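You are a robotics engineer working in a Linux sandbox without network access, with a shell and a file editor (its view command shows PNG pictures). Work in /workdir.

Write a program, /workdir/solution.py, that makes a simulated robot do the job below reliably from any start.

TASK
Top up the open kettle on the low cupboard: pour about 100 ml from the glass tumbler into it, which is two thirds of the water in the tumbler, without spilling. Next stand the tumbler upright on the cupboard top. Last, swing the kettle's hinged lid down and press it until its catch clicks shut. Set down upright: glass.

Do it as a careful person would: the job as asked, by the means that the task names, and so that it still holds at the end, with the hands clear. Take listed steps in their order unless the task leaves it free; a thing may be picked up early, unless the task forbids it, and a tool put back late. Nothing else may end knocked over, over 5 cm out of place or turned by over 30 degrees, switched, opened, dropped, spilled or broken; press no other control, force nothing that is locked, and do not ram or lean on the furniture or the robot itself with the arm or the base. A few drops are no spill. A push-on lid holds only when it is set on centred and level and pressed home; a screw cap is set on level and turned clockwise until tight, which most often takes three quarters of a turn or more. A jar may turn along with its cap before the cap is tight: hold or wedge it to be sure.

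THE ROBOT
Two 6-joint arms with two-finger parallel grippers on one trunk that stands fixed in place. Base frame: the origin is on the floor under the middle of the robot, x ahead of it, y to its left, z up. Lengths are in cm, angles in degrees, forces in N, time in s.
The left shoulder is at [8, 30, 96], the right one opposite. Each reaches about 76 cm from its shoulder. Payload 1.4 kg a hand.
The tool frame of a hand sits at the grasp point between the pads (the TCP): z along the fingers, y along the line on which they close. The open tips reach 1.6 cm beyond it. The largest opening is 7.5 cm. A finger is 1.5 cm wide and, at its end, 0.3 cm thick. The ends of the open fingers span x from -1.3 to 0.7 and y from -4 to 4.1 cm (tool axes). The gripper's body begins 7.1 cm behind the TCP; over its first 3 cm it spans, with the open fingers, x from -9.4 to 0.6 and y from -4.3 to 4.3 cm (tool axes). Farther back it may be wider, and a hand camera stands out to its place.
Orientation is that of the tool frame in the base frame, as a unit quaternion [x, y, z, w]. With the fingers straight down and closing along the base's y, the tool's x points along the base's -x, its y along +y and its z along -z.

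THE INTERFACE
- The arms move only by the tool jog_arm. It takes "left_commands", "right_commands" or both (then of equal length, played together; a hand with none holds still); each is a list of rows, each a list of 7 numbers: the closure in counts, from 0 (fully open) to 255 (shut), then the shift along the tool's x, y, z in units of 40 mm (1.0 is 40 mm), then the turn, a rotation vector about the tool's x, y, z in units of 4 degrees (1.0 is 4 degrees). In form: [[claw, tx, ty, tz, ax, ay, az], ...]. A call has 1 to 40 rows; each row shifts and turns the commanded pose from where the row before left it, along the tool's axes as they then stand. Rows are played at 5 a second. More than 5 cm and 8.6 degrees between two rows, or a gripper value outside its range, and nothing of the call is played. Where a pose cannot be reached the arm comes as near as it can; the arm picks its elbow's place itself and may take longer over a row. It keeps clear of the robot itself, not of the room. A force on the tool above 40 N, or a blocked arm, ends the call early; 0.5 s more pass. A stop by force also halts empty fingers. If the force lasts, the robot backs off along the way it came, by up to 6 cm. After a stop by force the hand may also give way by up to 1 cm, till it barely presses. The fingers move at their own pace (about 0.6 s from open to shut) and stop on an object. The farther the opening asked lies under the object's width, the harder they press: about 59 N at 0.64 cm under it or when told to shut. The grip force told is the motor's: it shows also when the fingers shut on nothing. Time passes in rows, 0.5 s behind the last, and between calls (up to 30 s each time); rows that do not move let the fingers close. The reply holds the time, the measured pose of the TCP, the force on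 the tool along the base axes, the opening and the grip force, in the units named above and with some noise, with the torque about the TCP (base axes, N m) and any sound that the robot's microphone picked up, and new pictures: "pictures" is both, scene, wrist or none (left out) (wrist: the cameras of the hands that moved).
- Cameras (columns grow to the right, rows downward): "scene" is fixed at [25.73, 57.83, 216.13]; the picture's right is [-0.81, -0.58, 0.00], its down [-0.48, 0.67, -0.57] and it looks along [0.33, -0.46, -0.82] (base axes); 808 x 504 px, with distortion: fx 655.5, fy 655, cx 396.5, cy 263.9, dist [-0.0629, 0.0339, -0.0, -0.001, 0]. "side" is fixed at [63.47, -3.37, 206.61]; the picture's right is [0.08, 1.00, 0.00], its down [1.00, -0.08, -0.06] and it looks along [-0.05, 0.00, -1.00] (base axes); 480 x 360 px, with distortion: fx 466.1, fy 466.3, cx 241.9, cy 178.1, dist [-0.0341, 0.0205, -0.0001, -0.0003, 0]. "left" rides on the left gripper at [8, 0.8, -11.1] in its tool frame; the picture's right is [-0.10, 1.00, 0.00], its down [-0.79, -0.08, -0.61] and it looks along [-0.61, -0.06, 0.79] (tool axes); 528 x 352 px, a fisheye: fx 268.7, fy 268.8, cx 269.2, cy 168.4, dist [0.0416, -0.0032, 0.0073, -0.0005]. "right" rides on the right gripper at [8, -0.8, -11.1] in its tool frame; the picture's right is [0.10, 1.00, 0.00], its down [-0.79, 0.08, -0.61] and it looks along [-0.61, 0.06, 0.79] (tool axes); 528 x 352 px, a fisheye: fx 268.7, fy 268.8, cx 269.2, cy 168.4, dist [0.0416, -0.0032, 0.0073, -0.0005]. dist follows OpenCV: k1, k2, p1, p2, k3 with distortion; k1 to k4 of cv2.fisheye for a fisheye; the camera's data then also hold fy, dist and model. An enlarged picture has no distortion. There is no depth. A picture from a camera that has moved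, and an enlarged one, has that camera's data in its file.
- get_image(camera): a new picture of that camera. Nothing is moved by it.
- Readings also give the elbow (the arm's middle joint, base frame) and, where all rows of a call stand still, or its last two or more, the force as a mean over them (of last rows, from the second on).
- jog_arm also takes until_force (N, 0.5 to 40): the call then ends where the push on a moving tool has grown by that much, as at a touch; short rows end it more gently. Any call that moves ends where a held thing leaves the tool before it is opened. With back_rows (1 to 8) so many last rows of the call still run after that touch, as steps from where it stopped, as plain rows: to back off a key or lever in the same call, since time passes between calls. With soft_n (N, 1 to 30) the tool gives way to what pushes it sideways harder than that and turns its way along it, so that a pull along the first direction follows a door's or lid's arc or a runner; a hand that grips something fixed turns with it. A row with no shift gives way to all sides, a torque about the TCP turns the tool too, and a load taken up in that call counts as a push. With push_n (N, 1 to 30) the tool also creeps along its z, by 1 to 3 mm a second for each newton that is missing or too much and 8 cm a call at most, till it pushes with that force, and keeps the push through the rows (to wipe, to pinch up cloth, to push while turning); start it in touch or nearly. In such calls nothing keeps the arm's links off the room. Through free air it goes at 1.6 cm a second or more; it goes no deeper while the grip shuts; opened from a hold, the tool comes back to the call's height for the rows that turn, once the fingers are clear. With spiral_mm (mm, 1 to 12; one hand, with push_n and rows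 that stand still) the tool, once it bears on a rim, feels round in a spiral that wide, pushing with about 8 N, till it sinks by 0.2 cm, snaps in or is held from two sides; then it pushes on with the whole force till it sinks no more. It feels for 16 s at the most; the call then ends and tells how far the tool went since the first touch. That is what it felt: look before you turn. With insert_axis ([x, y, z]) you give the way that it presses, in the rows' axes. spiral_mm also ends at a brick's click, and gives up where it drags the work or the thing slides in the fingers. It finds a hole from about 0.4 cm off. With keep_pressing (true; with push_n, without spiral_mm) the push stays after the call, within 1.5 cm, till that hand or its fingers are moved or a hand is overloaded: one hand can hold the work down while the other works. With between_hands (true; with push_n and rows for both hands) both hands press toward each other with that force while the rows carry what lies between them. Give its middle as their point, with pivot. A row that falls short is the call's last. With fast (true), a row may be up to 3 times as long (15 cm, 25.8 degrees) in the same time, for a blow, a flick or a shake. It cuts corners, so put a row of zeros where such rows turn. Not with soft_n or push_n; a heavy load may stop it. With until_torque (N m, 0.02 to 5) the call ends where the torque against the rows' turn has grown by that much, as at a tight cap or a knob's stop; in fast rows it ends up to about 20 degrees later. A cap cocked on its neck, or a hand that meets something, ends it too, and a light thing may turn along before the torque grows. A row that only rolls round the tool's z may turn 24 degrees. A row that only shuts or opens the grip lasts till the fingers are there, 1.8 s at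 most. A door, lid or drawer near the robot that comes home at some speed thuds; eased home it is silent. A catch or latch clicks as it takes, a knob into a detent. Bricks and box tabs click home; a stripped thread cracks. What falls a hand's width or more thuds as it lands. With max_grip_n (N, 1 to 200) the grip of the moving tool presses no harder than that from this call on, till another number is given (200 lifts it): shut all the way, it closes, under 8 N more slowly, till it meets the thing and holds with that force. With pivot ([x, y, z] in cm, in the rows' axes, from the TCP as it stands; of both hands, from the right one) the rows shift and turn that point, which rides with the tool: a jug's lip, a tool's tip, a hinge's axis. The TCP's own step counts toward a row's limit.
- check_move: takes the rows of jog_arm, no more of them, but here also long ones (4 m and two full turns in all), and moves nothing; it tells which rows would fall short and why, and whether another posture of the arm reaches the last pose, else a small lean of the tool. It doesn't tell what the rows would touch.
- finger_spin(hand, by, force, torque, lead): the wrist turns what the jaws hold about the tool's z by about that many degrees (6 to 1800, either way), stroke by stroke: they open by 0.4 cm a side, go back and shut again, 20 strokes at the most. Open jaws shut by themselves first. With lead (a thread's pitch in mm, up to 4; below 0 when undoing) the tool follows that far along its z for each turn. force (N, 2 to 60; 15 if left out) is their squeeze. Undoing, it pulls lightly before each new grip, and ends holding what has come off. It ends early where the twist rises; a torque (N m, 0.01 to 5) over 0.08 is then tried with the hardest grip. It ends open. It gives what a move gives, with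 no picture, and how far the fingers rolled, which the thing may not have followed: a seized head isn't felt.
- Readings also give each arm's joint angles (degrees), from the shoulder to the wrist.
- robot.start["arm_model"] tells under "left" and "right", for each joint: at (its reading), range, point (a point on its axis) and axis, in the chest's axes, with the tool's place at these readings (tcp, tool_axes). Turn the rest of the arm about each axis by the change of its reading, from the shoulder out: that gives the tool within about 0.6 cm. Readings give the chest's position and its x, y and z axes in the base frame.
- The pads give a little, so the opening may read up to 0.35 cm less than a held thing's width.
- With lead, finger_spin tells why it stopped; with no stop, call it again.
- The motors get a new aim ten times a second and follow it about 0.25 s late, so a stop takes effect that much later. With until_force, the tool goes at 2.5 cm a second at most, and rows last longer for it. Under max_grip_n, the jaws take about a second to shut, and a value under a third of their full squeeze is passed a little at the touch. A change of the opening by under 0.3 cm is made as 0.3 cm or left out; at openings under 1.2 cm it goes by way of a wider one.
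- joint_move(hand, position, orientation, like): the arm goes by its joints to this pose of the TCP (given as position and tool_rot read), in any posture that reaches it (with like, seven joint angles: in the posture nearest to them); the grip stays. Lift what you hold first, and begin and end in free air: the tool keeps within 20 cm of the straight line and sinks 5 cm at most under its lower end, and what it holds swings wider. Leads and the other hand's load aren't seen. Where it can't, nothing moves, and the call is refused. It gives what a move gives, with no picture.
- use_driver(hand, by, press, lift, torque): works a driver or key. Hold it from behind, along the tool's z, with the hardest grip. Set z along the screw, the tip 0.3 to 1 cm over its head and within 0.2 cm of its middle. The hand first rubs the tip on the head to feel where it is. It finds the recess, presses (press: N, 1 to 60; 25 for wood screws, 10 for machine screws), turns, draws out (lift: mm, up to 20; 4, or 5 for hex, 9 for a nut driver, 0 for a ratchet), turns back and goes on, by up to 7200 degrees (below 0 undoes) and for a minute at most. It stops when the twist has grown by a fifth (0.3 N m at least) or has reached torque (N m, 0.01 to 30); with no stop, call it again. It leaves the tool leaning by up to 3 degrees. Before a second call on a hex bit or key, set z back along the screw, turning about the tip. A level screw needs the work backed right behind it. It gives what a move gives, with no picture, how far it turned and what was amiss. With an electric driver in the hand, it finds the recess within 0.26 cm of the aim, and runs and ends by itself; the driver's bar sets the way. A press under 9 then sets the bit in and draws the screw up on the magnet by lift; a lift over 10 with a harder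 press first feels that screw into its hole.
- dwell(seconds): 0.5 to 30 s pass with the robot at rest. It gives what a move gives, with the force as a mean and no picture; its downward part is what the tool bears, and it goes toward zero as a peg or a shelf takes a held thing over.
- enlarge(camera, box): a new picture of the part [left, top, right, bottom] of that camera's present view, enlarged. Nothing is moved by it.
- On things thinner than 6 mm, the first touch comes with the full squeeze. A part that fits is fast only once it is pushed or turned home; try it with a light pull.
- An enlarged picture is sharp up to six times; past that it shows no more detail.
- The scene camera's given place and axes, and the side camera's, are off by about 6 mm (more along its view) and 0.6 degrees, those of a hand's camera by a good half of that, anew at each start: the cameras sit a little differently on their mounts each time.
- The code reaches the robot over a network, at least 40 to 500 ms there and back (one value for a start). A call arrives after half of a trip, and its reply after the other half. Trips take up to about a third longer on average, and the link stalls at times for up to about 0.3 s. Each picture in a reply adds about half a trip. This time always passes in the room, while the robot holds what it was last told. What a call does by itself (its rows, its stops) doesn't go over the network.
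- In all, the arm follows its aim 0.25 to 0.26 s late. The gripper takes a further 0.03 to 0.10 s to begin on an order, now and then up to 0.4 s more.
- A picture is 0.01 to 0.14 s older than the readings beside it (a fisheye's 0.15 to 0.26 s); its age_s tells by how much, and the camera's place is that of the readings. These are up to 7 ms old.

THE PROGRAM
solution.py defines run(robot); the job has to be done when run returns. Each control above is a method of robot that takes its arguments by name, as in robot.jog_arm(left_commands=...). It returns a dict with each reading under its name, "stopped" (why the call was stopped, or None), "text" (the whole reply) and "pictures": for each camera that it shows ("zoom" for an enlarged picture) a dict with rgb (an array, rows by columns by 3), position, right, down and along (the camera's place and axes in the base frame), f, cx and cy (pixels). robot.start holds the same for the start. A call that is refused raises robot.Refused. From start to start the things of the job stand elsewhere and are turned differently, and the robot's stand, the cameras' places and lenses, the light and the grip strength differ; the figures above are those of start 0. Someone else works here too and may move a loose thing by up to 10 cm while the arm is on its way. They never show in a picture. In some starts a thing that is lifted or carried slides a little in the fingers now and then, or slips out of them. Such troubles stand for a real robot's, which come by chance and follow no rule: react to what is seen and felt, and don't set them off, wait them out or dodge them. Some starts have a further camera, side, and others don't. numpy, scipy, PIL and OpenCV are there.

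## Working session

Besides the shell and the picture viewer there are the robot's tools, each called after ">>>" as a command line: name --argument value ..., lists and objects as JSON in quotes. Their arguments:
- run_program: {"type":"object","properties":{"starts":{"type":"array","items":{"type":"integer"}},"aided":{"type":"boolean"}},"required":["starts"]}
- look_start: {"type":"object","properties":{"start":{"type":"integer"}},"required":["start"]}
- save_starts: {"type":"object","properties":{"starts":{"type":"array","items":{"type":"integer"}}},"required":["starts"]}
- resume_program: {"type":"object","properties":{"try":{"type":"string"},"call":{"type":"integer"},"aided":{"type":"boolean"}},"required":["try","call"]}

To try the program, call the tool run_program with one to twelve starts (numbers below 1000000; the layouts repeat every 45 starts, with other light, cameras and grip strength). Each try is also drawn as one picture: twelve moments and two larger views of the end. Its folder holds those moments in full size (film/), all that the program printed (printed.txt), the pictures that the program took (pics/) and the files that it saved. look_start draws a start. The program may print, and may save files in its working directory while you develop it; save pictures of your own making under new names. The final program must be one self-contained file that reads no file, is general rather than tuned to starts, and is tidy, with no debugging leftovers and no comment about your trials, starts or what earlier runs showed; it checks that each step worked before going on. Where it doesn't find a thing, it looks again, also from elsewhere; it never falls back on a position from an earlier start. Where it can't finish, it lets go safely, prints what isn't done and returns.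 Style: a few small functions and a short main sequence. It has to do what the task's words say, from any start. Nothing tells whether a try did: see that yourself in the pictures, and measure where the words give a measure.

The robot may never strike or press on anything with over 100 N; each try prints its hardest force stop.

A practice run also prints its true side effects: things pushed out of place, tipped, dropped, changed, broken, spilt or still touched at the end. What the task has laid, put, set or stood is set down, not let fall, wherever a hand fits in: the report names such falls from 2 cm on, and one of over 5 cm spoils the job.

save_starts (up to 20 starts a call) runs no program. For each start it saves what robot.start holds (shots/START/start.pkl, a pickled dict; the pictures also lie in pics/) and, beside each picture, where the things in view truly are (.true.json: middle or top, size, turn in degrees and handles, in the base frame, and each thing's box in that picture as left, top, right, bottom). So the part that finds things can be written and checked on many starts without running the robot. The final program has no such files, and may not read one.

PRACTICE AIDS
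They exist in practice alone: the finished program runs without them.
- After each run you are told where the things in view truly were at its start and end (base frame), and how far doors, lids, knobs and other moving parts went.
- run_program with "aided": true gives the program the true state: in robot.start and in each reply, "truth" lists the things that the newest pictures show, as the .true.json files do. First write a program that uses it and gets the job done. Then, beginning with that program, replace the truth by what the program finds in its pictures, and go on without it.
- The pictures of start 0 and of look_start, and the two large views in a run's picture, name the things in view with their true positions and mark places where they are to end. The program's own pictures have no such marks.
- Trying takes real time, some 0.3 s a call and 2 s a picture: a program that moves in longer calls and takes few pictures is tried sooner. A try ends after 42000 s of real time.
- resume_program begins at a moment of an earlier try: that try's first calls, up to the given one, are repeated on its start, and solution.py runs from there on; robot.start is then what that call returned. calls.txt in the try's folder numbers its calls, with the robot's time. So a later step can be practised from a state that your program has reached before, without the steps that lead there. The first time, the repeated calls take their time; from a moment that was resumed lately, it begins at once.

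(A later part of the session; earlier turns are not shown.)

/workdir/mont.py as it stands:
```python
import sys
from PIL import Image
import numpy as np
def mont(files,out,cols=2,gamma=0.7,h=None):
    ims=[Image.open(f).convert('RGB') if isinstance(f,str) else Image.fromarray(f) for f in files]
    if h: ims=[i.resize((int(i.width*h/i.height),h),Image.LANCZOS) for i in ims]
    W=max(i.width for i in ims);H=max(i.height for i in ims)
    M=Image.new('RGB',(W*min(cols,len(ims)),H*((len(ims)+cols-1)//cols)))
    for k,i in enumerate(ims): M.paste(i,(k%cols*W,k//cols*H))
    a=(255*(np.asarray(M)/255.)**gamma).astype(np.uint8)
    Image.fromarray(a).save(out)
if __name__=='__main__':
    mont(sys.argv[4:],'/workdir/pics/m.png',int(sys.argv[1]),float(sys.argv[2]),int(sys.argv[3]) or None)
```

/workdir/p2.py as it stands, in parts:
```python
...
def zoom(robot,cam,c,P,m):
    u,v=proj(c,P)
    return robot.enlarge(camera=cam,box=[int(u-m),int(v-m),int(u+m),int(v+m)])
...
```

>>> run_program --starts '[1,4,6,7,13,14,19,25]' --aided true

```text
start 1: the program ran to its end; ended at 26 s after 17 calls; force stops 0; side effects: none; picture: runs/010_start1/film.png
truly, at the start (base frame, cm): brush glass middle [64.8, 12.8, 85.0], turned -137.0 degrees; kettle middle [62.7, -9.0, 89.8], turned 83.0 degrees; low cupboard top top [74.8, -10.0, 80.0], turned -90.0 degrees; kettle lid middle [62.9, -6.8, 105.6], turned to 81.9 degrees (shut 0.0, open 82.0); kettle base middle [78.0, -35.2, 81.1], turned -90.0 degrees; kettle switch middle [72.6, -7.8, 82.2], turned to -0.0 degrees (shut 0.0, open 14.0)
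truly, at the end (base frame, cm): brush glass middle [64.8, 12.8, 85.0], turned -137.0 degrees; kettle middle [62.7, -9.0, 89.8], turned 83.0 degrees; low cupboard top top [74.8, -10.0, 80.0], turned -90.0 degrees; kettle lid middle [62.9, -6.8, 105.6], turned to 81.9 degrees (shut 0.0, open 82.0); kettle switch middle [72.6, -7.8, 82.2], turned to -0.0 degrees (shut 0.0, open 14.0); kettle base middle [78.0, -35.2, 81.1], turned -90.0 degrees; kettle base plug middle [93.8, -23.0, 95.0], turned -90.0 degrees; egg middle [83.8, -3.8, 82.8], turned -126.0 degrees; egg bowl middle [83.5, -2.0, 83.4], turned 0.0 degrees; kettle base cord middle [90.4, -26.1, 83.1]; egg middle [84.0, 0.4, 82.8], turned -165.0 degrees
truly, parts that move: kettle lid turns from 0 (shut) to 82 (open) degrees: 81.9 at the start, 81.9 to 81.9 on the way, 81.9 at the end; kettle switch turns from 0 (shut) to 14 (open) degrees: -0 at the start, -0 to -0 on the way, -0 at the end; soap pump slides from 0 (shut) to 13 (open) mm: -0 at the start, -0 to -0 on the way, -0 at the end; left low cupboard door turns from 0 (shut) to 108 (open) degrees: 0 at the start, 0 to 0 on the way, 0 at the end

start 4: the program ran to its end; ended at 28 s after 17 calls; force stops 0; side effects: none; picture: runs/010_start4/film.png
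truly, at the start (base frame, cm): brush glass middle [53.4, 10.8, 85.0], turned -174.0 degrees; kettle middle [60.4, -8.7, 89.8], turned 83.0 degrees; low cupboard top top [69.8, -10.0, 80.0], turned -90.0 degrees; kettle lid middle [60.6, -6.5, 105.6], turned to 81.9 degrees (shut 0.0, open 82.0); kettle base middle [73.0, -35.2, 81.1], turned -90.0 degrees; kettle switch middle [70.3, -7.6, 82.2], turned to -0.0 degrees (shut 0.0, open 14.0)
truly, at the end (base frame, cm): brush glass middle [53.4, 10.8, 85.0], turned -174.0 degrees; kettle middle [60.4, -8.7, 89.8], turned 83.0 degrees; low cupboard top top [69.8, -10.0, 80.0], turned -90.0 degrees; kettle lid middle [60.6, -6.5, 105.6], turned to 81.9 degrees (shut 0.0, open 82.0); kettle switch middle [70.3, -7.6, 82.2], turned to -0.0 degrees (shut 0.0, open 14.0); kettle base plug middle [88.8, -23.0, 95.0], turned -90.0 degrees; kettle base middle [73.0, -35.2, 81.1], turned -90.0 degrees; egg middle [78.8, -3.8, 82.8], turned -126.0 degrees; kettle base cord middle [85.4, -26.1, 83.1]; egg bowl middle [78.5, -2.0, 83.4], turned 0.0 degrees; egg middle [79.0, 0.4, 82.8], turned -165.0 degrees
truly, parts that move: kettle lid turns from 0 (shut) to 82 (open) degrees: 81.9 at the start, 81.9 to 81.9 on the way, 81.9 at the end; kettle switch turns from 0 (shut) to 14 (open) degrees: -0 at the start, -0 to -0 on the way, -0 at the end; soap pump slides from 0 (shut) to 13 (open) mm: -0 at the start, -0 to -0 on the way, -0 at the end; left low cupboard door turns from 0 (shut) to 108 (open) degrees: 0 at the start, 0 to 0 on the way, 0 at the end

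start 6: the program ran to its end; ended at 28 s after 17 calls; force stops 0; side effects: none; picture: runs/010_start6/film.png
truly, at the start (base frame, cm): brush glass middle [56.5, 22.6, 85.0], turned -13.0 degrees; kettle middle [58.4, -10.4, 89.8], turned 177.0 degrees; low cupboard top top [69.8, -5.0, 80.0], turned -90.0 degrees; kettle lid middle [56.2, -10.4, 105.6], turned to 81.9 degrees (shut 0.0, open 82.0); kettle base middle [73.0, -30.2, 81.1], turned -90.0 degrees; kettle switch middle [56.5, -0.7, 82.2], turned to -0.0 degrees (shut 0.0, open 14.0)
truly, at the end (base frame, cm): brush glass middle [56.5, 22.6, 85.0], turned -13.0 degrees; kettle middle [58.4, -10.4, 89.8], turned 177.0 degrees; low cupboard top top [69.8, -5.0, 80.0], turned -90.0 degrees; kettle lid middle [56.2, -10.4, 105.6], turned to 81.9 degrees (shut 0.0, open 82.0); kettle switch middle [56.5, -0.7, 82.2], turned to -0.0 degrees (shut 0.0, open 14.0); kettle base middle [73.0, -30.2, 81.1], turned -90.0 degrees; kettle base plug middle [88.8, -18.0, 95.0], turned -90.0 degrees; kettle base cord middle [85.4, -21.1, 83.1]; egg middle [78.8, 1.2, 82.8], turned -126.0 degrees; egg bowl middle [78.5, 3.0, 83.4], turned 0.0 degrees
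truly, parts that move: kettle lid turns from 0 (shut) to 82 (open) degrees: 81.9 at the start, 81.9 to 81.9 on the way, 81.9 at the end; kettle switch turns from 0 (shut) to 14 (open) degrees: -0 at the start, -0 to -0 on the way, -0 at the end; soap pump slides from 0 (shut) to 13 (open) mm: -0 at the start, -0 to -0 on the way, -0 at the end; left low cupboard door turns from 0 (shut) to 108 (open) degrees: 0 at the start, 0 to 0 on the way, 0 at the end

start 7: the program ran to its end; ended at 27 s after 17 calls; force stops 0; side effects: none; picture: runs/010_start7/film.png
truly, at the start (base frame, cm): brush glass middle [67.8, 17.4, 85.0], turned 166.0 degrees; kettle middle [66.7, -6.3, 89.8], turned -94.0 degrees; low cupboard top top [79.8, -10.0, 80.0], turned -90.0 degrees; kettle lid middle [66.6, -8.5, 105.6], turned to 81.9 degrees (shut 0.0, open 82.0); kettle switch middle [56.9, -8.0, 82.2], turned to -0.0 degrees (shut 0.0, open 14.0); kettle base middle [83.0, -35.2, 81.1], turned -90.0 degrees
truly, at the end (base frame, cm): brush glass middle [67.8, 17.4, 85.0], turned 166.0 degrees; kettle middle [66.7, -6.3, 89.8], turned -94.0 degrees; low cupboard top top [79.8, -10.0, 80.0], turned -90.0 degrees; kettle lid middle [66.6, -8.5, 105.6], turned to 81.9 degrees (shut 0.0, open 82.0); kettle switch middle [56.9, -8.0, 82.2], turned to -0.0 degrees (shut 0.0, open 14.0); egg bowl middle [88.5, -2.0, 83.4], turned 0.0 degrees; egg middle [89.0, 0.4, 82.8], turned -165.0 degrees; egg middle [88.8, -3.8, 82.8], turned -126.0 degrees; soap pump middle [93.8, 19.0, 102.5], slid to -0.0 (shut 0.0, open 1.3)
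truly, parts that move: kettle lid turns from 0 (shut) to 82 (open) degrees: 81.9 at the start, 81.9 to 81.9 on the way, 81.9 at the end; kettle switch turns from 0 (shut) to 14 (open) degrees: -0 at the start, -0 to -0 on the way, -0 at the end; soap pump slides from 0 (shut) to 13 (open) mm: -0 at the start, -0 to -0 on the way, -0 at the end; left low cupboard door turns from 0 (shut) to 108 (open) degrees: 0 at the start, 0 to 0 on the way, 0 at the end

start 13: the program ran to its end; ended at 28 s after 17 calls; force stops 0; side effects: none; picture: runs/010_start13/film.png
truly, at the start (base frame, cm): brush glass middle [68.2, 12.2, 85.0], turned -32.0 degrees; kettle middle [67.0, -11.9, 89.8], turned 90.0 degrees; low cupboard top top [74.8, -10.0, 80.0], turned -90.0 degrees; kettle lid middle [66.9, -9.7, 105.6], turned to 81.9 degrees (shut 0.0, open 82.0); kettle base middle [78.0, -35.2, 81.1], turned -90.0 degrees; kettle switch middle [76.7, -9.5, 82.2], turned to -0.0 degrees (shut 0.0, open 14.0)
truly, at the end (base frame, cm): brush glass middle [68.2, 12.2, 85.0], turned -32.0 degrees; kettle middle [67.0, -11.9, 89.8], turned 90.0 degrees; low cupboard top top [74.8, -10.0, 80.0], turned -90.0 degrees; kettle lid middle [66.9, -9.7, 105.6], turned to 81.9 degrees (shut 0.0, open 82.0); kettle base middle [78.0, -35.2, 81.1], turned -90.0 degrees; kettle switch middle [76.7, -9.5, 82.2], turned to -0.0 degrees (shut 0.0, open 14.0); kettle base plug middle [93.8, -23.0, 95.0], turned -90.0 degrees; kettle base cord middle [90.4, -26.1, 83.1]; egg middle [83.8, -3.8, 82.8], turned -126.0 degrees; egg bowl middle [83.5, -2.0, 83.4], turned 0.0 degrees; egg middle [84.0, 0.4, 82.8], turned -165.0 degrees
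truly, parts that move: kettle lid turns from 0 (shut) to 82 (open) degrees: 81.9 at the start, 81.9 to 81.9 on the way, 81.9 at the end; kettle switch turns from 0 (shut) to 14 (open) degrees: -0 at the start, -0 to -0 on the way, -0 at the end; soap pump slides from 0 (shut) to 13 (open) mm: -0 at the start, -0 to -0 on the way, -0 at the end; left low cupboard door turns from 0 (shut) to 108 (open) degrees: 0 at the start, 0 to 0 on the way, 0 at the end

start 14: the program ran to its end; ended at 35 s after 17 calls; force stops 0; side effects: none; picture: runs/010_start14/film.png
truly, at the start (base frame, cm): brush glass middle [66.7, 26.2, 85.0], turned -45.0 degrees; kettle middle [72.0, -1.9, 89.8], turned 90.0 degrees; low cupboard top top [79.8, 0.0, 80.0], turned -90.0 degrees; kettle lid middle [71.9, 0.3, 105.6], turned to 81.9 degrees (shut 0.0, open 82.0); kettle base middle [83.0, -25.2, 81.1], turned -90.0 degrees
truly, at the end (base frame, cm): brush glass middle [66.7, 26.2, 85.0], turned -45.0 degrees; kettle middle [72.0, -1.9, 89.8], turned 90.0 degrees; low cupboard top top [79.8, 0.0, 80.0], turned -90.0 degrees; kettle lid middle [71.9, 0.3, 105.6], turned to 81.9 degrees (shut 0.0, open 82.0); kettle base middle [83.0, -25.2, 81.1], turned -90.0 degrees; kettle base plug middle [98.8, -13.0, 95.0], turned -90.0 degrees; kettle switch middle [81.7, 0.5, 82.2], turned to -0.0 degrees (shut 0.0, open 14.0); kettle base cord middle [95.4, -16.1, 83.1]; egg middle [88.8, 6.2, 82.8], turned -126.0 degrees; egg bowl middle [88.5, 8.0, 83.4], turned 0.0 degrees; egg middle [89.0, 10.4, 82.8], turned -165.0 degrees
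truly, parts that move: kettle lid turns from 0 (shut) to 82 (open) degrees: 81.9 at the start, 81.9 to 81.9 on the way, 81.9 at the end; kettle switch turns from 0 (shut) to 14 (open) degrees: -0 at the start, -0 to -0 on the way, -0 at the end; soap pump slides from 0 (shut) to 13 (open) mm: -0 at the start, -0 to -0 on the way, -0 at the end; left low cupboard door turns from 0 (shut) to 108 (open) degrees: 0 at the start, 0 to 0 on the way, 0 at the end

start 19: the program ran to its end; ended at 26 s after 17 calls; force stops 0; side effects: none; picture: runs/010_start19/film.png
truly, at the start (base frame, cm): brush glass middle [69.9, 8.1, 85.0], turned 35.0 degrees; kettle middle [63.6, -11.7, 89.8], turned 178.0 degrees; low cupboard top top [74.8, -5.0, 80.0], turned -90.0 degrees; kettle lid middle [61.4, -11.7, 105.6], turned to 81.9 degrees (shut 0.0, open 82.0); kettle switch middle [61.5, -2.0, 82.2], turned to -0.0 degrees (shut 0.0, open 14.0); kettle base middle [78.0, -30.2, 81.1], turned -90.0 degrees
truly, at the end (base frame, cm): brush glass middle [69.9, 8.1, 85.0], turned 35.0 degrees; kettle middle [63.6, -11.7, 89.8], turned 178.0 degrees; low cupboard top top [74.8, -5.0, 80.0], turned -90.0 degrees; kettle lid middle [61.4, -11.7, 105.6], turned to 81.9 degrees (shut 0.0, open 82.0); kettle switch middle [61.5, -2.0, 82.2], turned to -0.0 degrees (shut 0.0, open 14.0); kettle base middle [78.0, -30.2, 81.1], turned -90.0 degrees; kettle base plug middle [93.8, -18.0, 95.0], turned -90.0 degrees; kettle base cord middle [90.4, -21.1, 83.1]; egg middle [83.8, 1.2, 82.8], turned -126.0 degrees; egg bowl middle [83.5, 3.0, 83.4], turned 0.0 degrees
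truly, parts that move: kettle lid turns from 0 (shut) to 82 (open) degrees: 81.9 at the start, 81.9 to 81.9 on the way, 81.9 at the end; kettle switch turns from 0 (shut) to 14 (open) degrees: -0 at the start, -0 to -0 on the way, -0 at the end; soap pump slides from 0 (shut) to 13 (open) mm: -0 at the start, -0 to -0 on the way, -0 at the end; left low cupboard door turns from 0 (shut) to 108 (open) degrees: 0 at the start, 0 to 0 on the way, 0 at the end

start 25: the program ran to its end; ended at 27 s after 17 calls; force stops 0; side effects: none; picture: runs/010_start25/film.png
truly, at the start (base frame, cm): brush glass middle [68.2, 13.8, 85.0], turned -81.0 degrees; kettle middle [67.0, -6.9, 89.8], turned 90.0 degrees; low cupboard top top [74.8, -5.0, 80.0], turned -90.0 degrees; kettle lid middle [66.9, -4.7, 105.6], turned to 81.9 degrees (shut 0.0, open 82.0); kettle base middle [78.0, -30.2, 81.1], turned -90.0 degrees
truly, at the end (base frame, cm): brush glass middle [68.2, 13.8, 85.0], turned -81.0 degrees; kettle middle [67.0, -6.9, 89.8], turned 90.0 degrees; low cupboard top top [74.8, -5.0, 80.0], turned -90.0 degrees; kettle lid middle [66.9, -4.7, 105.6], turned to 81.9 degrees (shut 0.0, open 82.0); kettle base middle [78.0, -30.2, 81.1], turned -90.0 degrees; kettle base plug middle [93.8, -18.0, 95.0], turned -90.0 degrees; kettle switch middle [76.7, -4.5, 82.2], turned to -0.0 degrees (shut 0.0, open 14.0); kettle base cord middle [90.4, -21.1, 83.1]; egg middle [83.8, 1.2, 82.8], turned -126.0 degrees; egg bowl middle [83.5, 3.0, 83.4], turned 0.0 degrees; egg middle [84.0, 5.4, 82.8], turned -165.0 degrees
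truly, parts that move: kettle lid turns from 0 (shut) to 82 (open) degrees: 81.9 at the start, 81.9 to 81.9 on the way, 81.9 at the end; kettle switch turns from 0 (shut) to 14 (open) degrees: -0 at the start, -0 to -0 on the way, -0 at the end; soap pump slides from 0 (shut) to 13 (open) mm: -0 at the start, -0 to -0 on the way, -0 at the end; left low cupboard door turns from 0 (shut) to 108 (open) degrees: 0 at the start, 0 to 0 on the way, 0 at the end
```

```bash
cd /workdir; ls runs/010_start1/pics | grep png | tr '\n' ' '; python3 - <<'E'
from vis import *
ims=[]
for d in sorted(glob.glob('runs/010_*'))[:6]:
    z=sorted(glob.glob(d+'/pics/*zoom.png'));r=sorted(glob.glob(d+'/pics/*right.png'))
    o=lambda f:np.asarray(Image.open(f).convert('RGB'))
    ims+=[o(z[1])[:,150:657],o(z[2])[::-1,::-1],o(z[3])[::-1,::-1]]
mont(ims,'pics/m.png',6,.7,310)
E
```

```text
000_left.png 000_right.png 000_scene.png 000_side.png 002_scene.png 003_zoom.png 004_zoom.png 006_left.png 007_zoom.png 010_left.png 011_zoom.png 016_right.png 020_right.png 
```

View /workdir/pics/m.png

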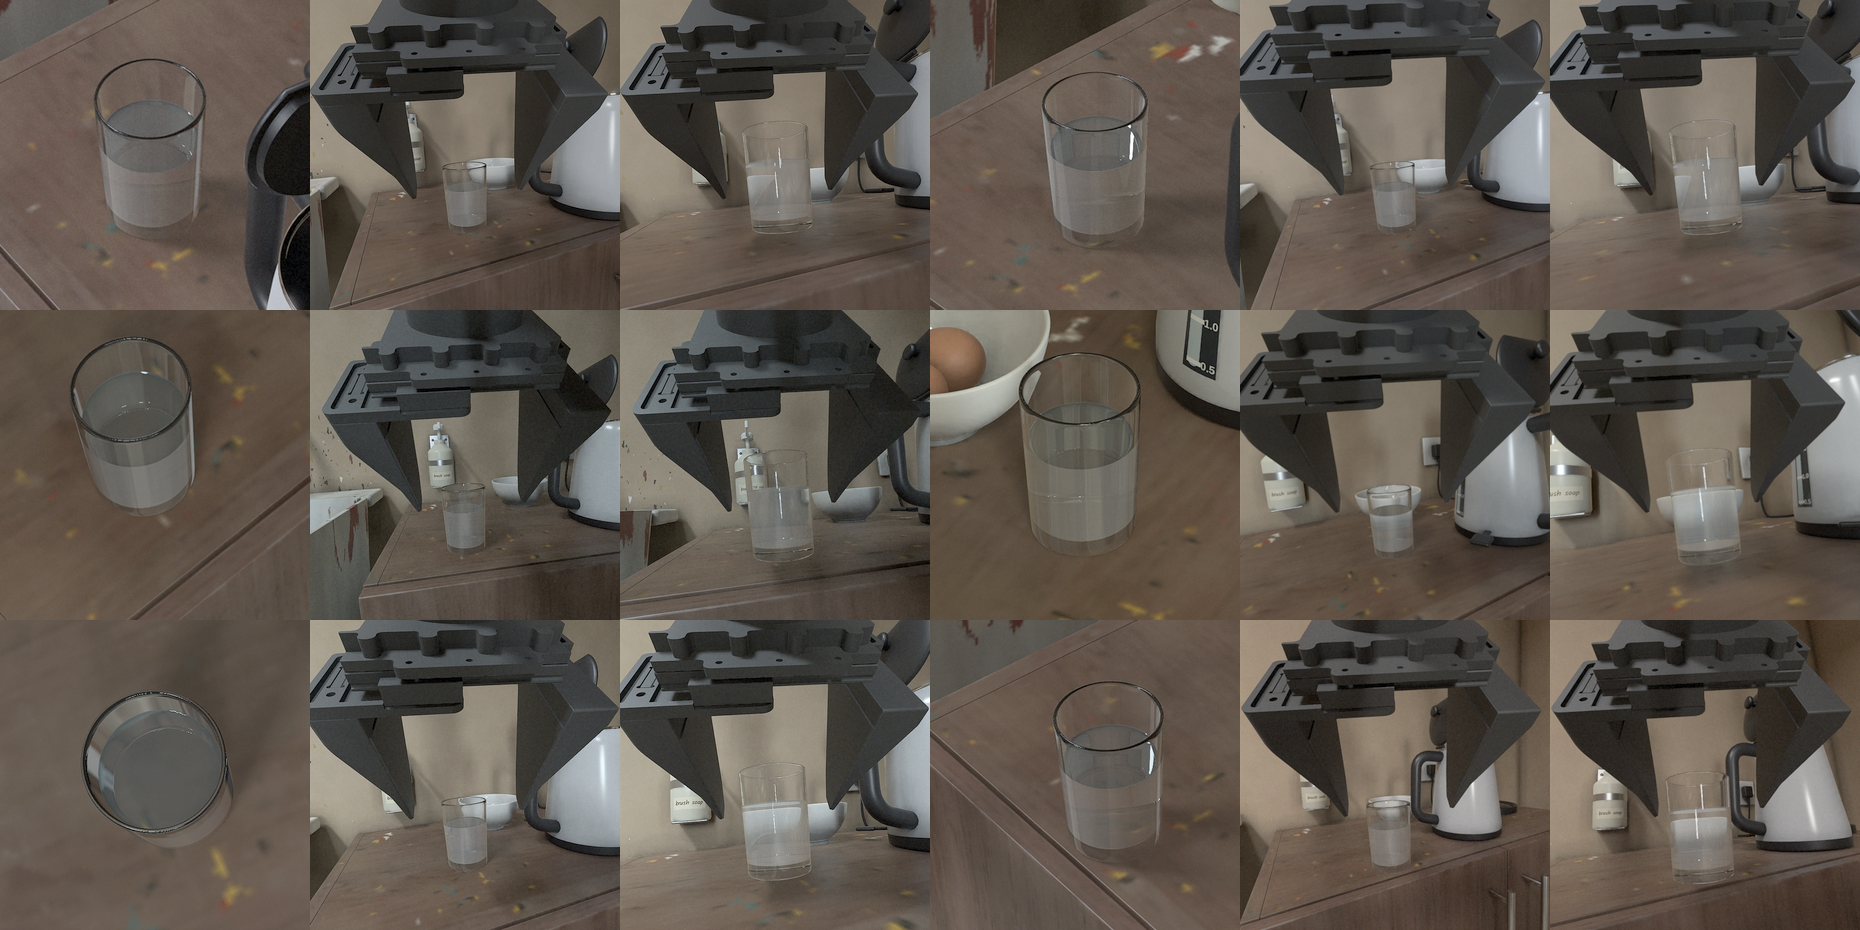

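```bash
cd /workdir; ls; ls src runs; cat src/a_geom.py; cat src/c_arm.py
```

```text
cmdpose.py
devlib.py
exp0.py
exp1.py
exp2.py
exp3.py
kin.py
mk2.sh
mock.py
mont.py
p1.py
p2.py
pics
plan0.py
plan1.py
plan2.py
runs
shots
show2.py
solution.py
src
start0
summ.py
vis.py
runs:
003_start0
004_start0
005_start0
006_start0
007_start0
008_start0
009_start1
009_start13
009_start14
009_start19
009_start2
009_start23
009_start25
009_start4
009_start6
009_start7
010_start1
010_start13
010_start14
010_start19
010_start25
010_start4
010_start6
010_start7

src:
a_geom.py
c_arm.py
import numpy as np
import cv2
from scipy.spatial.transform import Rotation as Rot

# ---------------------------------------------------------------- sizes (cm)
TOP = 80.0                      # height of the cupboard top
GLASS_H, GLASS_FOOT, GLASS_RIM = 10.0, 3.05, 3.42
RIM_Z, RIM_R = 19.6, 6.0        # the kettle's opening
X, Y, UP = np.eye(3)


def rot(axis, deg):
    return Rot.from_rotvec(np.radians(deg) * np.asarray(axis, float)).as_matrix()


def heading(deg):
    a = np.radians(deg)
    return np.stack([np.cos(a), np.sin(a), 0 * a], -1)


def azimuth(v):
    return np.degrees(np.arctan2(v[1], v[0]))


def aim(az, pitch):
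    """Tool axes with the fingers toward az, pitched down, and the jaws level."""
    return rot(UP, az) @ rot(Y, pitch + 90)


def hand_hull():
    """Points on the fingers, body, wrist and camera, in tool axes."""
    pts = []
    for z, back in ((1.6, -.7), (0, -2.1), (-2, -3.9), (-4, -5.7), (-6, -9.4), (-9, -9.4)):
        wide = min(7.2, 4.3 - .42 * z)
        pts += [[x, y, z] for x in np.linspace(back, .9, 5) for y in (-wide, -3.3, 3.3, wide)]
    pts += [[x, y, z] for x in (-9.4, -4.5, .9) for y in (-4.6, -1.5, 1.5, 4.6) for z in (-7.1, -11.5)]
    for z in (-16, -20, -24):
        pts += list(4.3 * heading(np.arange(0, 360, 60)) + [-4.5, 0, z])
    pts += [[x, y, z] for x in (4, 7, 10) for y in (-2, 2) for z in (-11, -14)]
    return np.array(pts)


HAND = hand_hull()
GLASS = np.vstack([np.interp(z, [0, GLASS_H], [GLASS_FOOT, GLASS_RIM]) * heading(np.arange(0, 360, 30)) + z * UP
                   for z in np.linspace(0, GLASS_H, 6)])


def kettle_gap(pts, kettle):
    """Least distance of points (..., n, 3) from the kettle with its open lid."""
    def both(a, b):
        return np.hypot(np.maximum(a, 0), np.maximum(b, 0)) + np.minimum(np.maximum(a, b), 0)

    def ball(centre, radius):
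        return np.linalg.norm(p - centre, axis=-1) - radius

    p = (pts - kettle[0]) @ kettle[1]
    x, y, z = np.moveaxis(p, -1, 0)
    body = both(np.hypot(x, y) - np.interp(z, [3, RIM_Z], [7.8, RIM_R]), z - RIM_Z)
    off = (p - [5.4, 0, 25.7]) @ [.99, 0, .14]
    lid = both(np.hypot(y, z - 25.7) - RIM_R, abs(off) - .8)
    handle = both(abs(y) - 1.2, both(abs(x - 10) - 4.1, z - 19))
    knob, spout, switch = ball([7.2, 0, 27.4], 1.4), ball([-6.8, 0, 18.6], 1.4), ball([5.5, -9.6, 2.2], 2.2)
    return np.min([body, lid, handle, knob, spout, switch], 0).min(-1)


def spare_reach(shoulder, p, R):
    """How far (cm, or degrees / 5 at a joint's stop) tool poses lie inside the arm's reach."""
    upper, fore = 26.4, 25.2
    z = R[..., 2]
    wrist = p + R @ [-4.55, 0, -16.55] - shoulder
    out = wrist * [1, 1, 0] / np.hypot(wrist[..., :1], wrist[..., 1:2])
    side = np.cross(UP, out)
    lean = np.arctan2((z * out).sum(-1), z[..., 2])
    far = (wrist * out).sum(-1) - 2 - 7.4 * np.sin(lean)
    high = wrist[..., 2] - 7.4 * np.cos(lean)
    span = np.hypot(far, high)
    bend = np.arccos(np.clip((span ** 2 - upper ** 2 - fore ** 2) / (2 * upper * fore), -1, 1))
    lift = np.arctan2(far, high) - np.arctan2(fore * np.sin(bend), upper + fore * np.cos(bend))
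    level_x = np.cos(lean)[..., None] * out - np.sin(lean)[..., None] * UP
    pitch = np.degrees(lean - lift - bend) - 13.8
    yaw = np.degrees(np.arcsin(np.clip((z * side).sum(-1), -1, 1)))
    roll = np.degrees(np.arccos(np.clip((R[..., 0] * level_x).sum(-1), -1, 1)))
    return np.min([upper + fore - span, (88 - abs(pitch)) / 5, (80 - abs(yaw)) / 5, (118 - roll) / 5], 0)


# ---------------------------------------------------------------- moving
class Arm:
    """One arm, moved to absolute tool poses. Its command leads the aim by as much as it sags."""

    def __init__(self, robot, side):
        self.robot, self.side, self.claw, self.reply = robot, side, 0, robot.start
        self.shoulder = np.array(robot.start["chest position"]) + [6, 30 if side == "left" else -30, 0]
        self.goal = self.command = self.pose()
        self.lead = np.zeros(6)

    def read(self, name):
        return self.reply[f"{self.side}_{name}"]

    def pose(self):
        return np.array(self.read("position")), Rot.from_quat(self.read("tool_rot")).as_matrix()

    def play(self, poses, **options):
        """Steps the command through the poses, five a second; says whether all were played."""
        for first in range(0, len(poses), 40):
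            rows = []
            for p, R in poses[first:first + 40]:
                p0, R0 = self.command
                turn = Rot.from_matrix(R0.T @ R).as_rotvec(degrees=True)
                rows.append([self.claw, *map(float, R0.T @ (p - p0) / 4), *map(float, turn / 4)])
                self.command = p, R
            self.reply = self.robot.jog_arm(**{self.side + "_commands": rows}, **options)
            if self.reply["stopped"]:
                self.goal = self.command = self.pose()
                return False
        return True

    def led(self, p, R):
        return p + self.lead[:3], rot(self.lead[3:], 1) @ R

    def move(self, p, R, speed=12, spin=25, **options):
        """Eases along a straight line to p, R."""
        self.goal = np.array(p, float), R
        (p0, R0), (p1, R1) = self.command, self.led(*self.goal)
        turn = Rot.from_matrix(R1 @ R0.T).as_rotvec(degrees=True)
        n = 2 + int(5 * max(np.linalg.norm(p1 - p0) / min(speed, 15), np.linalg.norm(turn) / min(spin, 26)))
        ease = (1 - np.cos(np.pi * np.arange(1, n + 1) / n)) / 2
        return self.play([(p0 + s * (p1 - p0), rot(turn, s) @ R0) for s in ease], **options)

    def miss(self):
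        p, R = self.pose()
        return np.r_[self.goal[0] - p, Rot.from_matrix(self.goal[1] @ R.T).as_rotvec(degrees=True)]

    def settle(self, within=.15, tries=5):
        """Corrects for sag and friction until the arm reads its goal."""
        for _ in range(tries):
            miss = self.miss()
            if np.linalg.norm(miss[:3]) < within and np.linalg.norm(miss[3:]) < 4 * within:
                break
            self.lead += .8 * miss
            self.move(*self.goal, speed=4, spin=8)

    def hold(self, rows, **options):
        return self.play([self.command] * rows, **options)

    def grip(self, claw, **options):
        self.claw = claw
        self.hold(5, **options)
        return self.read("grip_width")
```

```bash
cd /workdir; cat devlib.py exp0.py exp1.py; echo ------; cat exp2.py mk2.sh; echo -----; cat mock.py
```

```text
import pickle
class Rec:
    """dev only: records every reply"""
    def __init__(s,robot):
        s.r=robot; s.start=robot.start; s.Refused=robot.Refused; s.log=[('start',{},s.strip(robot.start))]
    def strip(s,r):
        o={k:v for k,v in r.items() if k not in('pictures','scene','left','right','side')}
        o['pictures']={c:{k:v for k,v in p.items() if k!='rgb'} for c,p in r.get('pictures',{}).items()}
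        return o
    def __getattr__(s,n):
        def f(**kw):
            r=getattr(s.r,n)(**kw); s.log.append((n,kw,s.strip(r))); return r
        return f
    def save(s): pickle.dump(s.log,open('log.pkl','wb'))

def say(a,tag):
    p,R=a.pose();r=a.reply
    t=[(t['centre'],t['tilt']) for t in r.get('truth',[]) if t['name']=='brush glass']
    print(tag,a.side[0],'t',r['time'],'p',p,'miss',np.round(a.miss(),1),'lead',np.round(a.lead,1),'Fz',a.read('contact_force')[2],'w',a.read('grip_width'),r['stopped'] or '',t,[l for l in r['text'].split('\n') if 'sound' in l or 'heard' in l] or '')
def snap(a,tag,box=(110,20,430,340),scene=False):
    a.hold(2,pictures='both' if scene else 'wrist'); say(a,tag)
    if box: a.robot.enlarge(camera=a.side,box=list(box))
def szoom(robot,c,P,m=60,cam='scene'):
    d=np.array(P)-c['position']; z=d@c['along']
    u,v=c['cx']+c['f']*(d@c['right'])/z, c['cy']+c['f']*(d@c['down'])/z
    robot.enlarge(camera=cam,box=[int(u-m),int(v-m),int(u+m),int(v+m)])
def run(robot):
    robot=Rec(robot)
    try: main(robot)
    except Exception as e:
        import traceback; print('CRASH',traceback.format_exc()[-300:])
    finally: robot.save()

def say(a,tag):
    p,R=a.pose();r=a.reply
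    t=[(t['centre'],t['tilt']) for t in r.get('truth',[]) if t['name']=='brush glass']
    print(tag,a.side,'t',r['time'],'p',p,'lag',np.round(p-a.goal[0],1),np.round(Rot.from_matrix(R@a.goal[1].T).as_rotvec(degrees=True),1),'F',a.read('contact_force'),'w',a.read('grip_width'),a.read('gripper_force'),r['stopped'],t,[l for l in r['text'].split('\n') if 'sound' in l or 'heard' in l])
def snap(a,tag,box=(110,20,430,340),scene=False):
    a.play([a.goal]*2,pictures='both' if scene else 'wrist'); say(a,tag)
    if box: a.robot.enlarge(camera=a.side,box=list(box))
def szoom(robot,P,m=60):
    c=robot.start['pictures']['scene'];d=np.array(P)-c['position']; z=d@c['along']
    u,v=c['cx']+c['f']*(d@c['right'])/z, c['cy']+c['f']*(d@c['down'])/z
    robot.enlarge(camera='scene',box=[int(u-m),int(v-m),int(u+m),int(v+m)])
def run(robot):
    robot=Rec(robot)
    try: main(robot)
    finally: robot.save()
def main(robot):
    th={t['name']:t for t in robot.start['truth']}
    G=np.array(th['brush glass']['centre'])-5*UP
    yaw=th['kettle']['yaw'];K=np.array(th['kettle']['centre'])-3.1*heading(yaw)-9.8*UP
    C=np.array(th['low cupboard top']['top']);edge=C[0]-19.5
    L,Rr=Arm(robot,'left'),Arm(robot,'right')
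    az=azimuth(G-L.shoulder);R=aim(az,30)
    L.move([35,28,98],aim(az,55))
    L.move(G+[0,0,10]-14*heading(az),R); snap(L,'far')
    p=G+[0,0,5.5]-6*heading(az);L.move(p,R);L.settle(p,R);snap(L,'near')
    p=G+[0,0,5.5]+.4*heading(az);L.move(p,R,4);L.settle(p,R);snap(L,'at')
    L.grip(255);snap(L,'shut')
    L.move(L.goal[0]+2.5*UP,R,4);snap(L,'lifted')
    S=np.array([edge+5.5,max(K[1]+19,C[1]+14),80]);az=azimuth(S-L.shoulder);R=aim(az,30)
    L.move(S+8*UP+.4*heading(az),R,5);snap(L,'over',None)
    for z in (6.3,5.8,5.3,4.8):
        L.move(S+z*UP+.4*heading(az),R,2);snap(L,'down',None)
    L.grip(0);snap(L,'open',None)
    L.move(L.goal[0]-9*heading(az)+2*UP,R,5);snap(L,'back',None)
    S=np.array([t for t in L.reply['truth'] if t['name']=='brush glass'][0]['centre'])-5*UP
    L.move([35,35,98],aim(10,40))
    az=12;R=aim(az,0)
    Rr.move([36,-25,100],aim(10,50))
    Rr.move(S+[0,0,12]-16*heading(az),aim(az,20));snap(Rr,'far')
    p=S+[0,0,3.5]-7*heading(az);Rr.move(p,R);Rr.settle(p,R);snap(Rr,'near')
    p=S+[0,0,3.5]+.4*heading(az);Rr.move(p,R,4);Rr.settle(p,R);snap(Rr,'at',scene=True)
    Rr.grip(255);snap(Rr,'shut',None)
    home=Rr.goal
    Rr.move(home[0]+22*UP,R,7);snap(Rr,'lifted')
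    phi,A=70,80
    Rg=lambda t: rot(UP,A)@rot(Y,t)@rot(UP,-phi)
    lip=Rg(68)@(GLASS_RIM*heading(phi)+6.5*UP)
    p=K+(RIM_Z+4.5)*UP-2.5*heading(A)-lip
    Rr.move([K[0]-21,Rr.goal[0][1],p[2]],R,7)
    Rr.move(p-12*heading(A-phi),Rg(0)@aim(0,0),7);snap(Rr,'pre')
    Rr.move(p,Rg(0)@aim(0,0),6);Rr.settle(p,Rg(0)@aim(0,0));snap(Rr,'pour0')
    for t in (40,50,55,60,65,70,73):
        Rr.move(Rr.goal[0],Rg(t)@aim(0,0),spin=15 if t==40 else 4);Rr.play([Rr.goal]*5);snap(Rr,'tilt%d'%t)
        if t in(60,73): szoom(robot,K+22*UP)
    Rr.move(Rr.goal[0],Rg(0)@aim(0,0),spin=15);snap(Rr,'upright')
    Rr.move(p-12*heading(A-phi),Rg(0)@aim(0,0),7)
    Rr.move([K[0]-21,home[0][1],p[2]],R,7)
    Rr.move(home[0]+22*UP,R,7)
    Rr.move(home[0]+2*UP,R,7);snap(Rr,'over',None)
    for z in (.5,0,-.5):
        Rr.move(home[0]+z*UP,R,2);snap(Rr,'down',None)
    Rr.grip(0)
    Rr.move(Rr.goal[0]-9*heading(az),R,4);snap(Rr,'back')
    Rr.move(S+[0,0,7]-10*heading(az),aim(az,30));snap(Rr,'level')
------
def main(robot):
    K=np.array([67,-15,80.])
    a=Arm(robot,'right');a.claw=255
    a.command=np.array(CMD[0]),Rot.from_quat(CMD[1]).as_matrix()
    a.goal=a.command;a.lead=a.miss();a.goal=a.pose()
    c=dict(position=np.array([25.73,57.83,216.13]),right=np.array([-0.813,-0.5822,0.]),down=np.array([-0.4778,0.6672,-0.5715]),along=np.array([0.3328,-0.4646,-0.8206]),f=655.5,cx=396.5,cy=263.9)
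    Rg=lambda t: rot(UP,A)@rot(Y,t)@rot(UP,-phi)
    tool=lambda t: Rg(t)@aim(0,0)
    lip=Rg(68)@(GLASS_RIM*heading(phi)+6.5*UP-.4*X)
    p=K+(RIM_Z+H)*UP-D*heading(A)-lip+[.3,0,0]
    a.move(p-12*heading(A-phi),tool(0),7);a.settle(.4);say(a,'pre')
    a.move(p,tool(0),6);a.settle(.4)
    a.move(p,tool(42),spin=15);a.settle(.3);snap(a,'ready',None)
    n=int(abs(END-42)/RATE*5)+1
    a.goal=p,tool(END)
    a.play([a.led(p,tool(t)) for t in np.linspace(42,END,n+1)[1:]],pictures='wrist');say(a,'end')
    szoom(robot,c,K+22*UP,45)
    a.hold(HOLD);snap(a,'held')
    a.move(p,tool(0),spin=25);snap(a,'upright')
    szoom(robot,c,K+12*UP,90)
(cat src/a_geom.py src/c_arm.py devlib.py exp0.py exp2.py; echo "CMD=$(python3 cmdpose.py 007_start0 56 right)"; echo "$1") > solution.py
-----
"""kinematic mock: checks row limits, reach, boxes"""
import pickle,sys,runpy,copy,os,numpy as np
from scipy.spatial.transform import Rotation as Rot
from plan0 import truth
ns={};exec(open('/workdir/src/a_geom.py').read(),ns)
class Mock:
    class Refused(Exception):pass
    def __init__(s,n):
        s.start=pickle.load(open(f'/workdir/shots/{n}/start.pkl','rb'));s.K,s.yaw,s.G,th=truth(n)
        s.start['truth']=list(th.values());s.r=copy.copy(s.start);s.n=0;s.t=0;s.worst=99;s.gap=99
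        s.p={h:(np.array(s.r[h+'_position']),Rot.from_quat(s.r[h+'_tool_rot']).as_matrix()) for h in('left','right')}
    def jog_arm(s,**kw):
        s.n+=1
        for h in('left','right'):
            rows=kw.get(h+'_commands',[]);assert len(rows)<=40
            p,R=s.p[h]
            for r in rows:
                k=3 if kw.get('fast') else 1
                assert np.linalg.norm(r[1:4])*4<=5*k and np.linalg.norm(r[4:])*4<=8.6*k and 0<=r[0]<=255,r
                p=p+R@np.array(r[1:4])*4;R=R@Rot.from_rotvec(np.array(r[4:])*4,degrees=True).as_matrix()
                m=ns['spare_reach'](np.array([6,30 if h=='left' else -30,96]),p,R)
                g=ns['kettle_gap'](p+ns['HAND']@R.T,(s.K,ns['rot']([0,0,1],s.yaw)))
                if m<s.worst:s.worst,s.wn=m,s.n
                if g<s.gap:s.gap,s.gn=g,s.n
            s.t+=len(rows)*.2
            s.p[h]=p,R;s.r[h+'_position']=p.round(2).tolist();s.r[h+'_tool_rot']=Rot.from_matrix(R).as_quat().tolist()
        s.t+=.9
        return copy.copy(s.r)
    def enlarge(s,camera,box):
        H,W=s.start['pictures'][camera]['rgb'].shape[:2];assert 0<=box[0]<box[2]<=W and 0<=box[1]<box[3]<=H,box
        return s.r
    def get_image(s,camera): return s.r
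if __name__=='__main__':
    os.makedirs('/tmp/mk',exist_ok=True);os.chdir('/tmp/mk')
    for n in map(int,sys.argv[1:]):
        m=Mock(n);runpy.run_path('/workdir/solution.py')['run'](m);print(n,'calls',m.n,'t',round(m.t),'reach %.1f@%d gap %.1f@%d'%(m.worst,m.wn,m.gap,m.gn))
```

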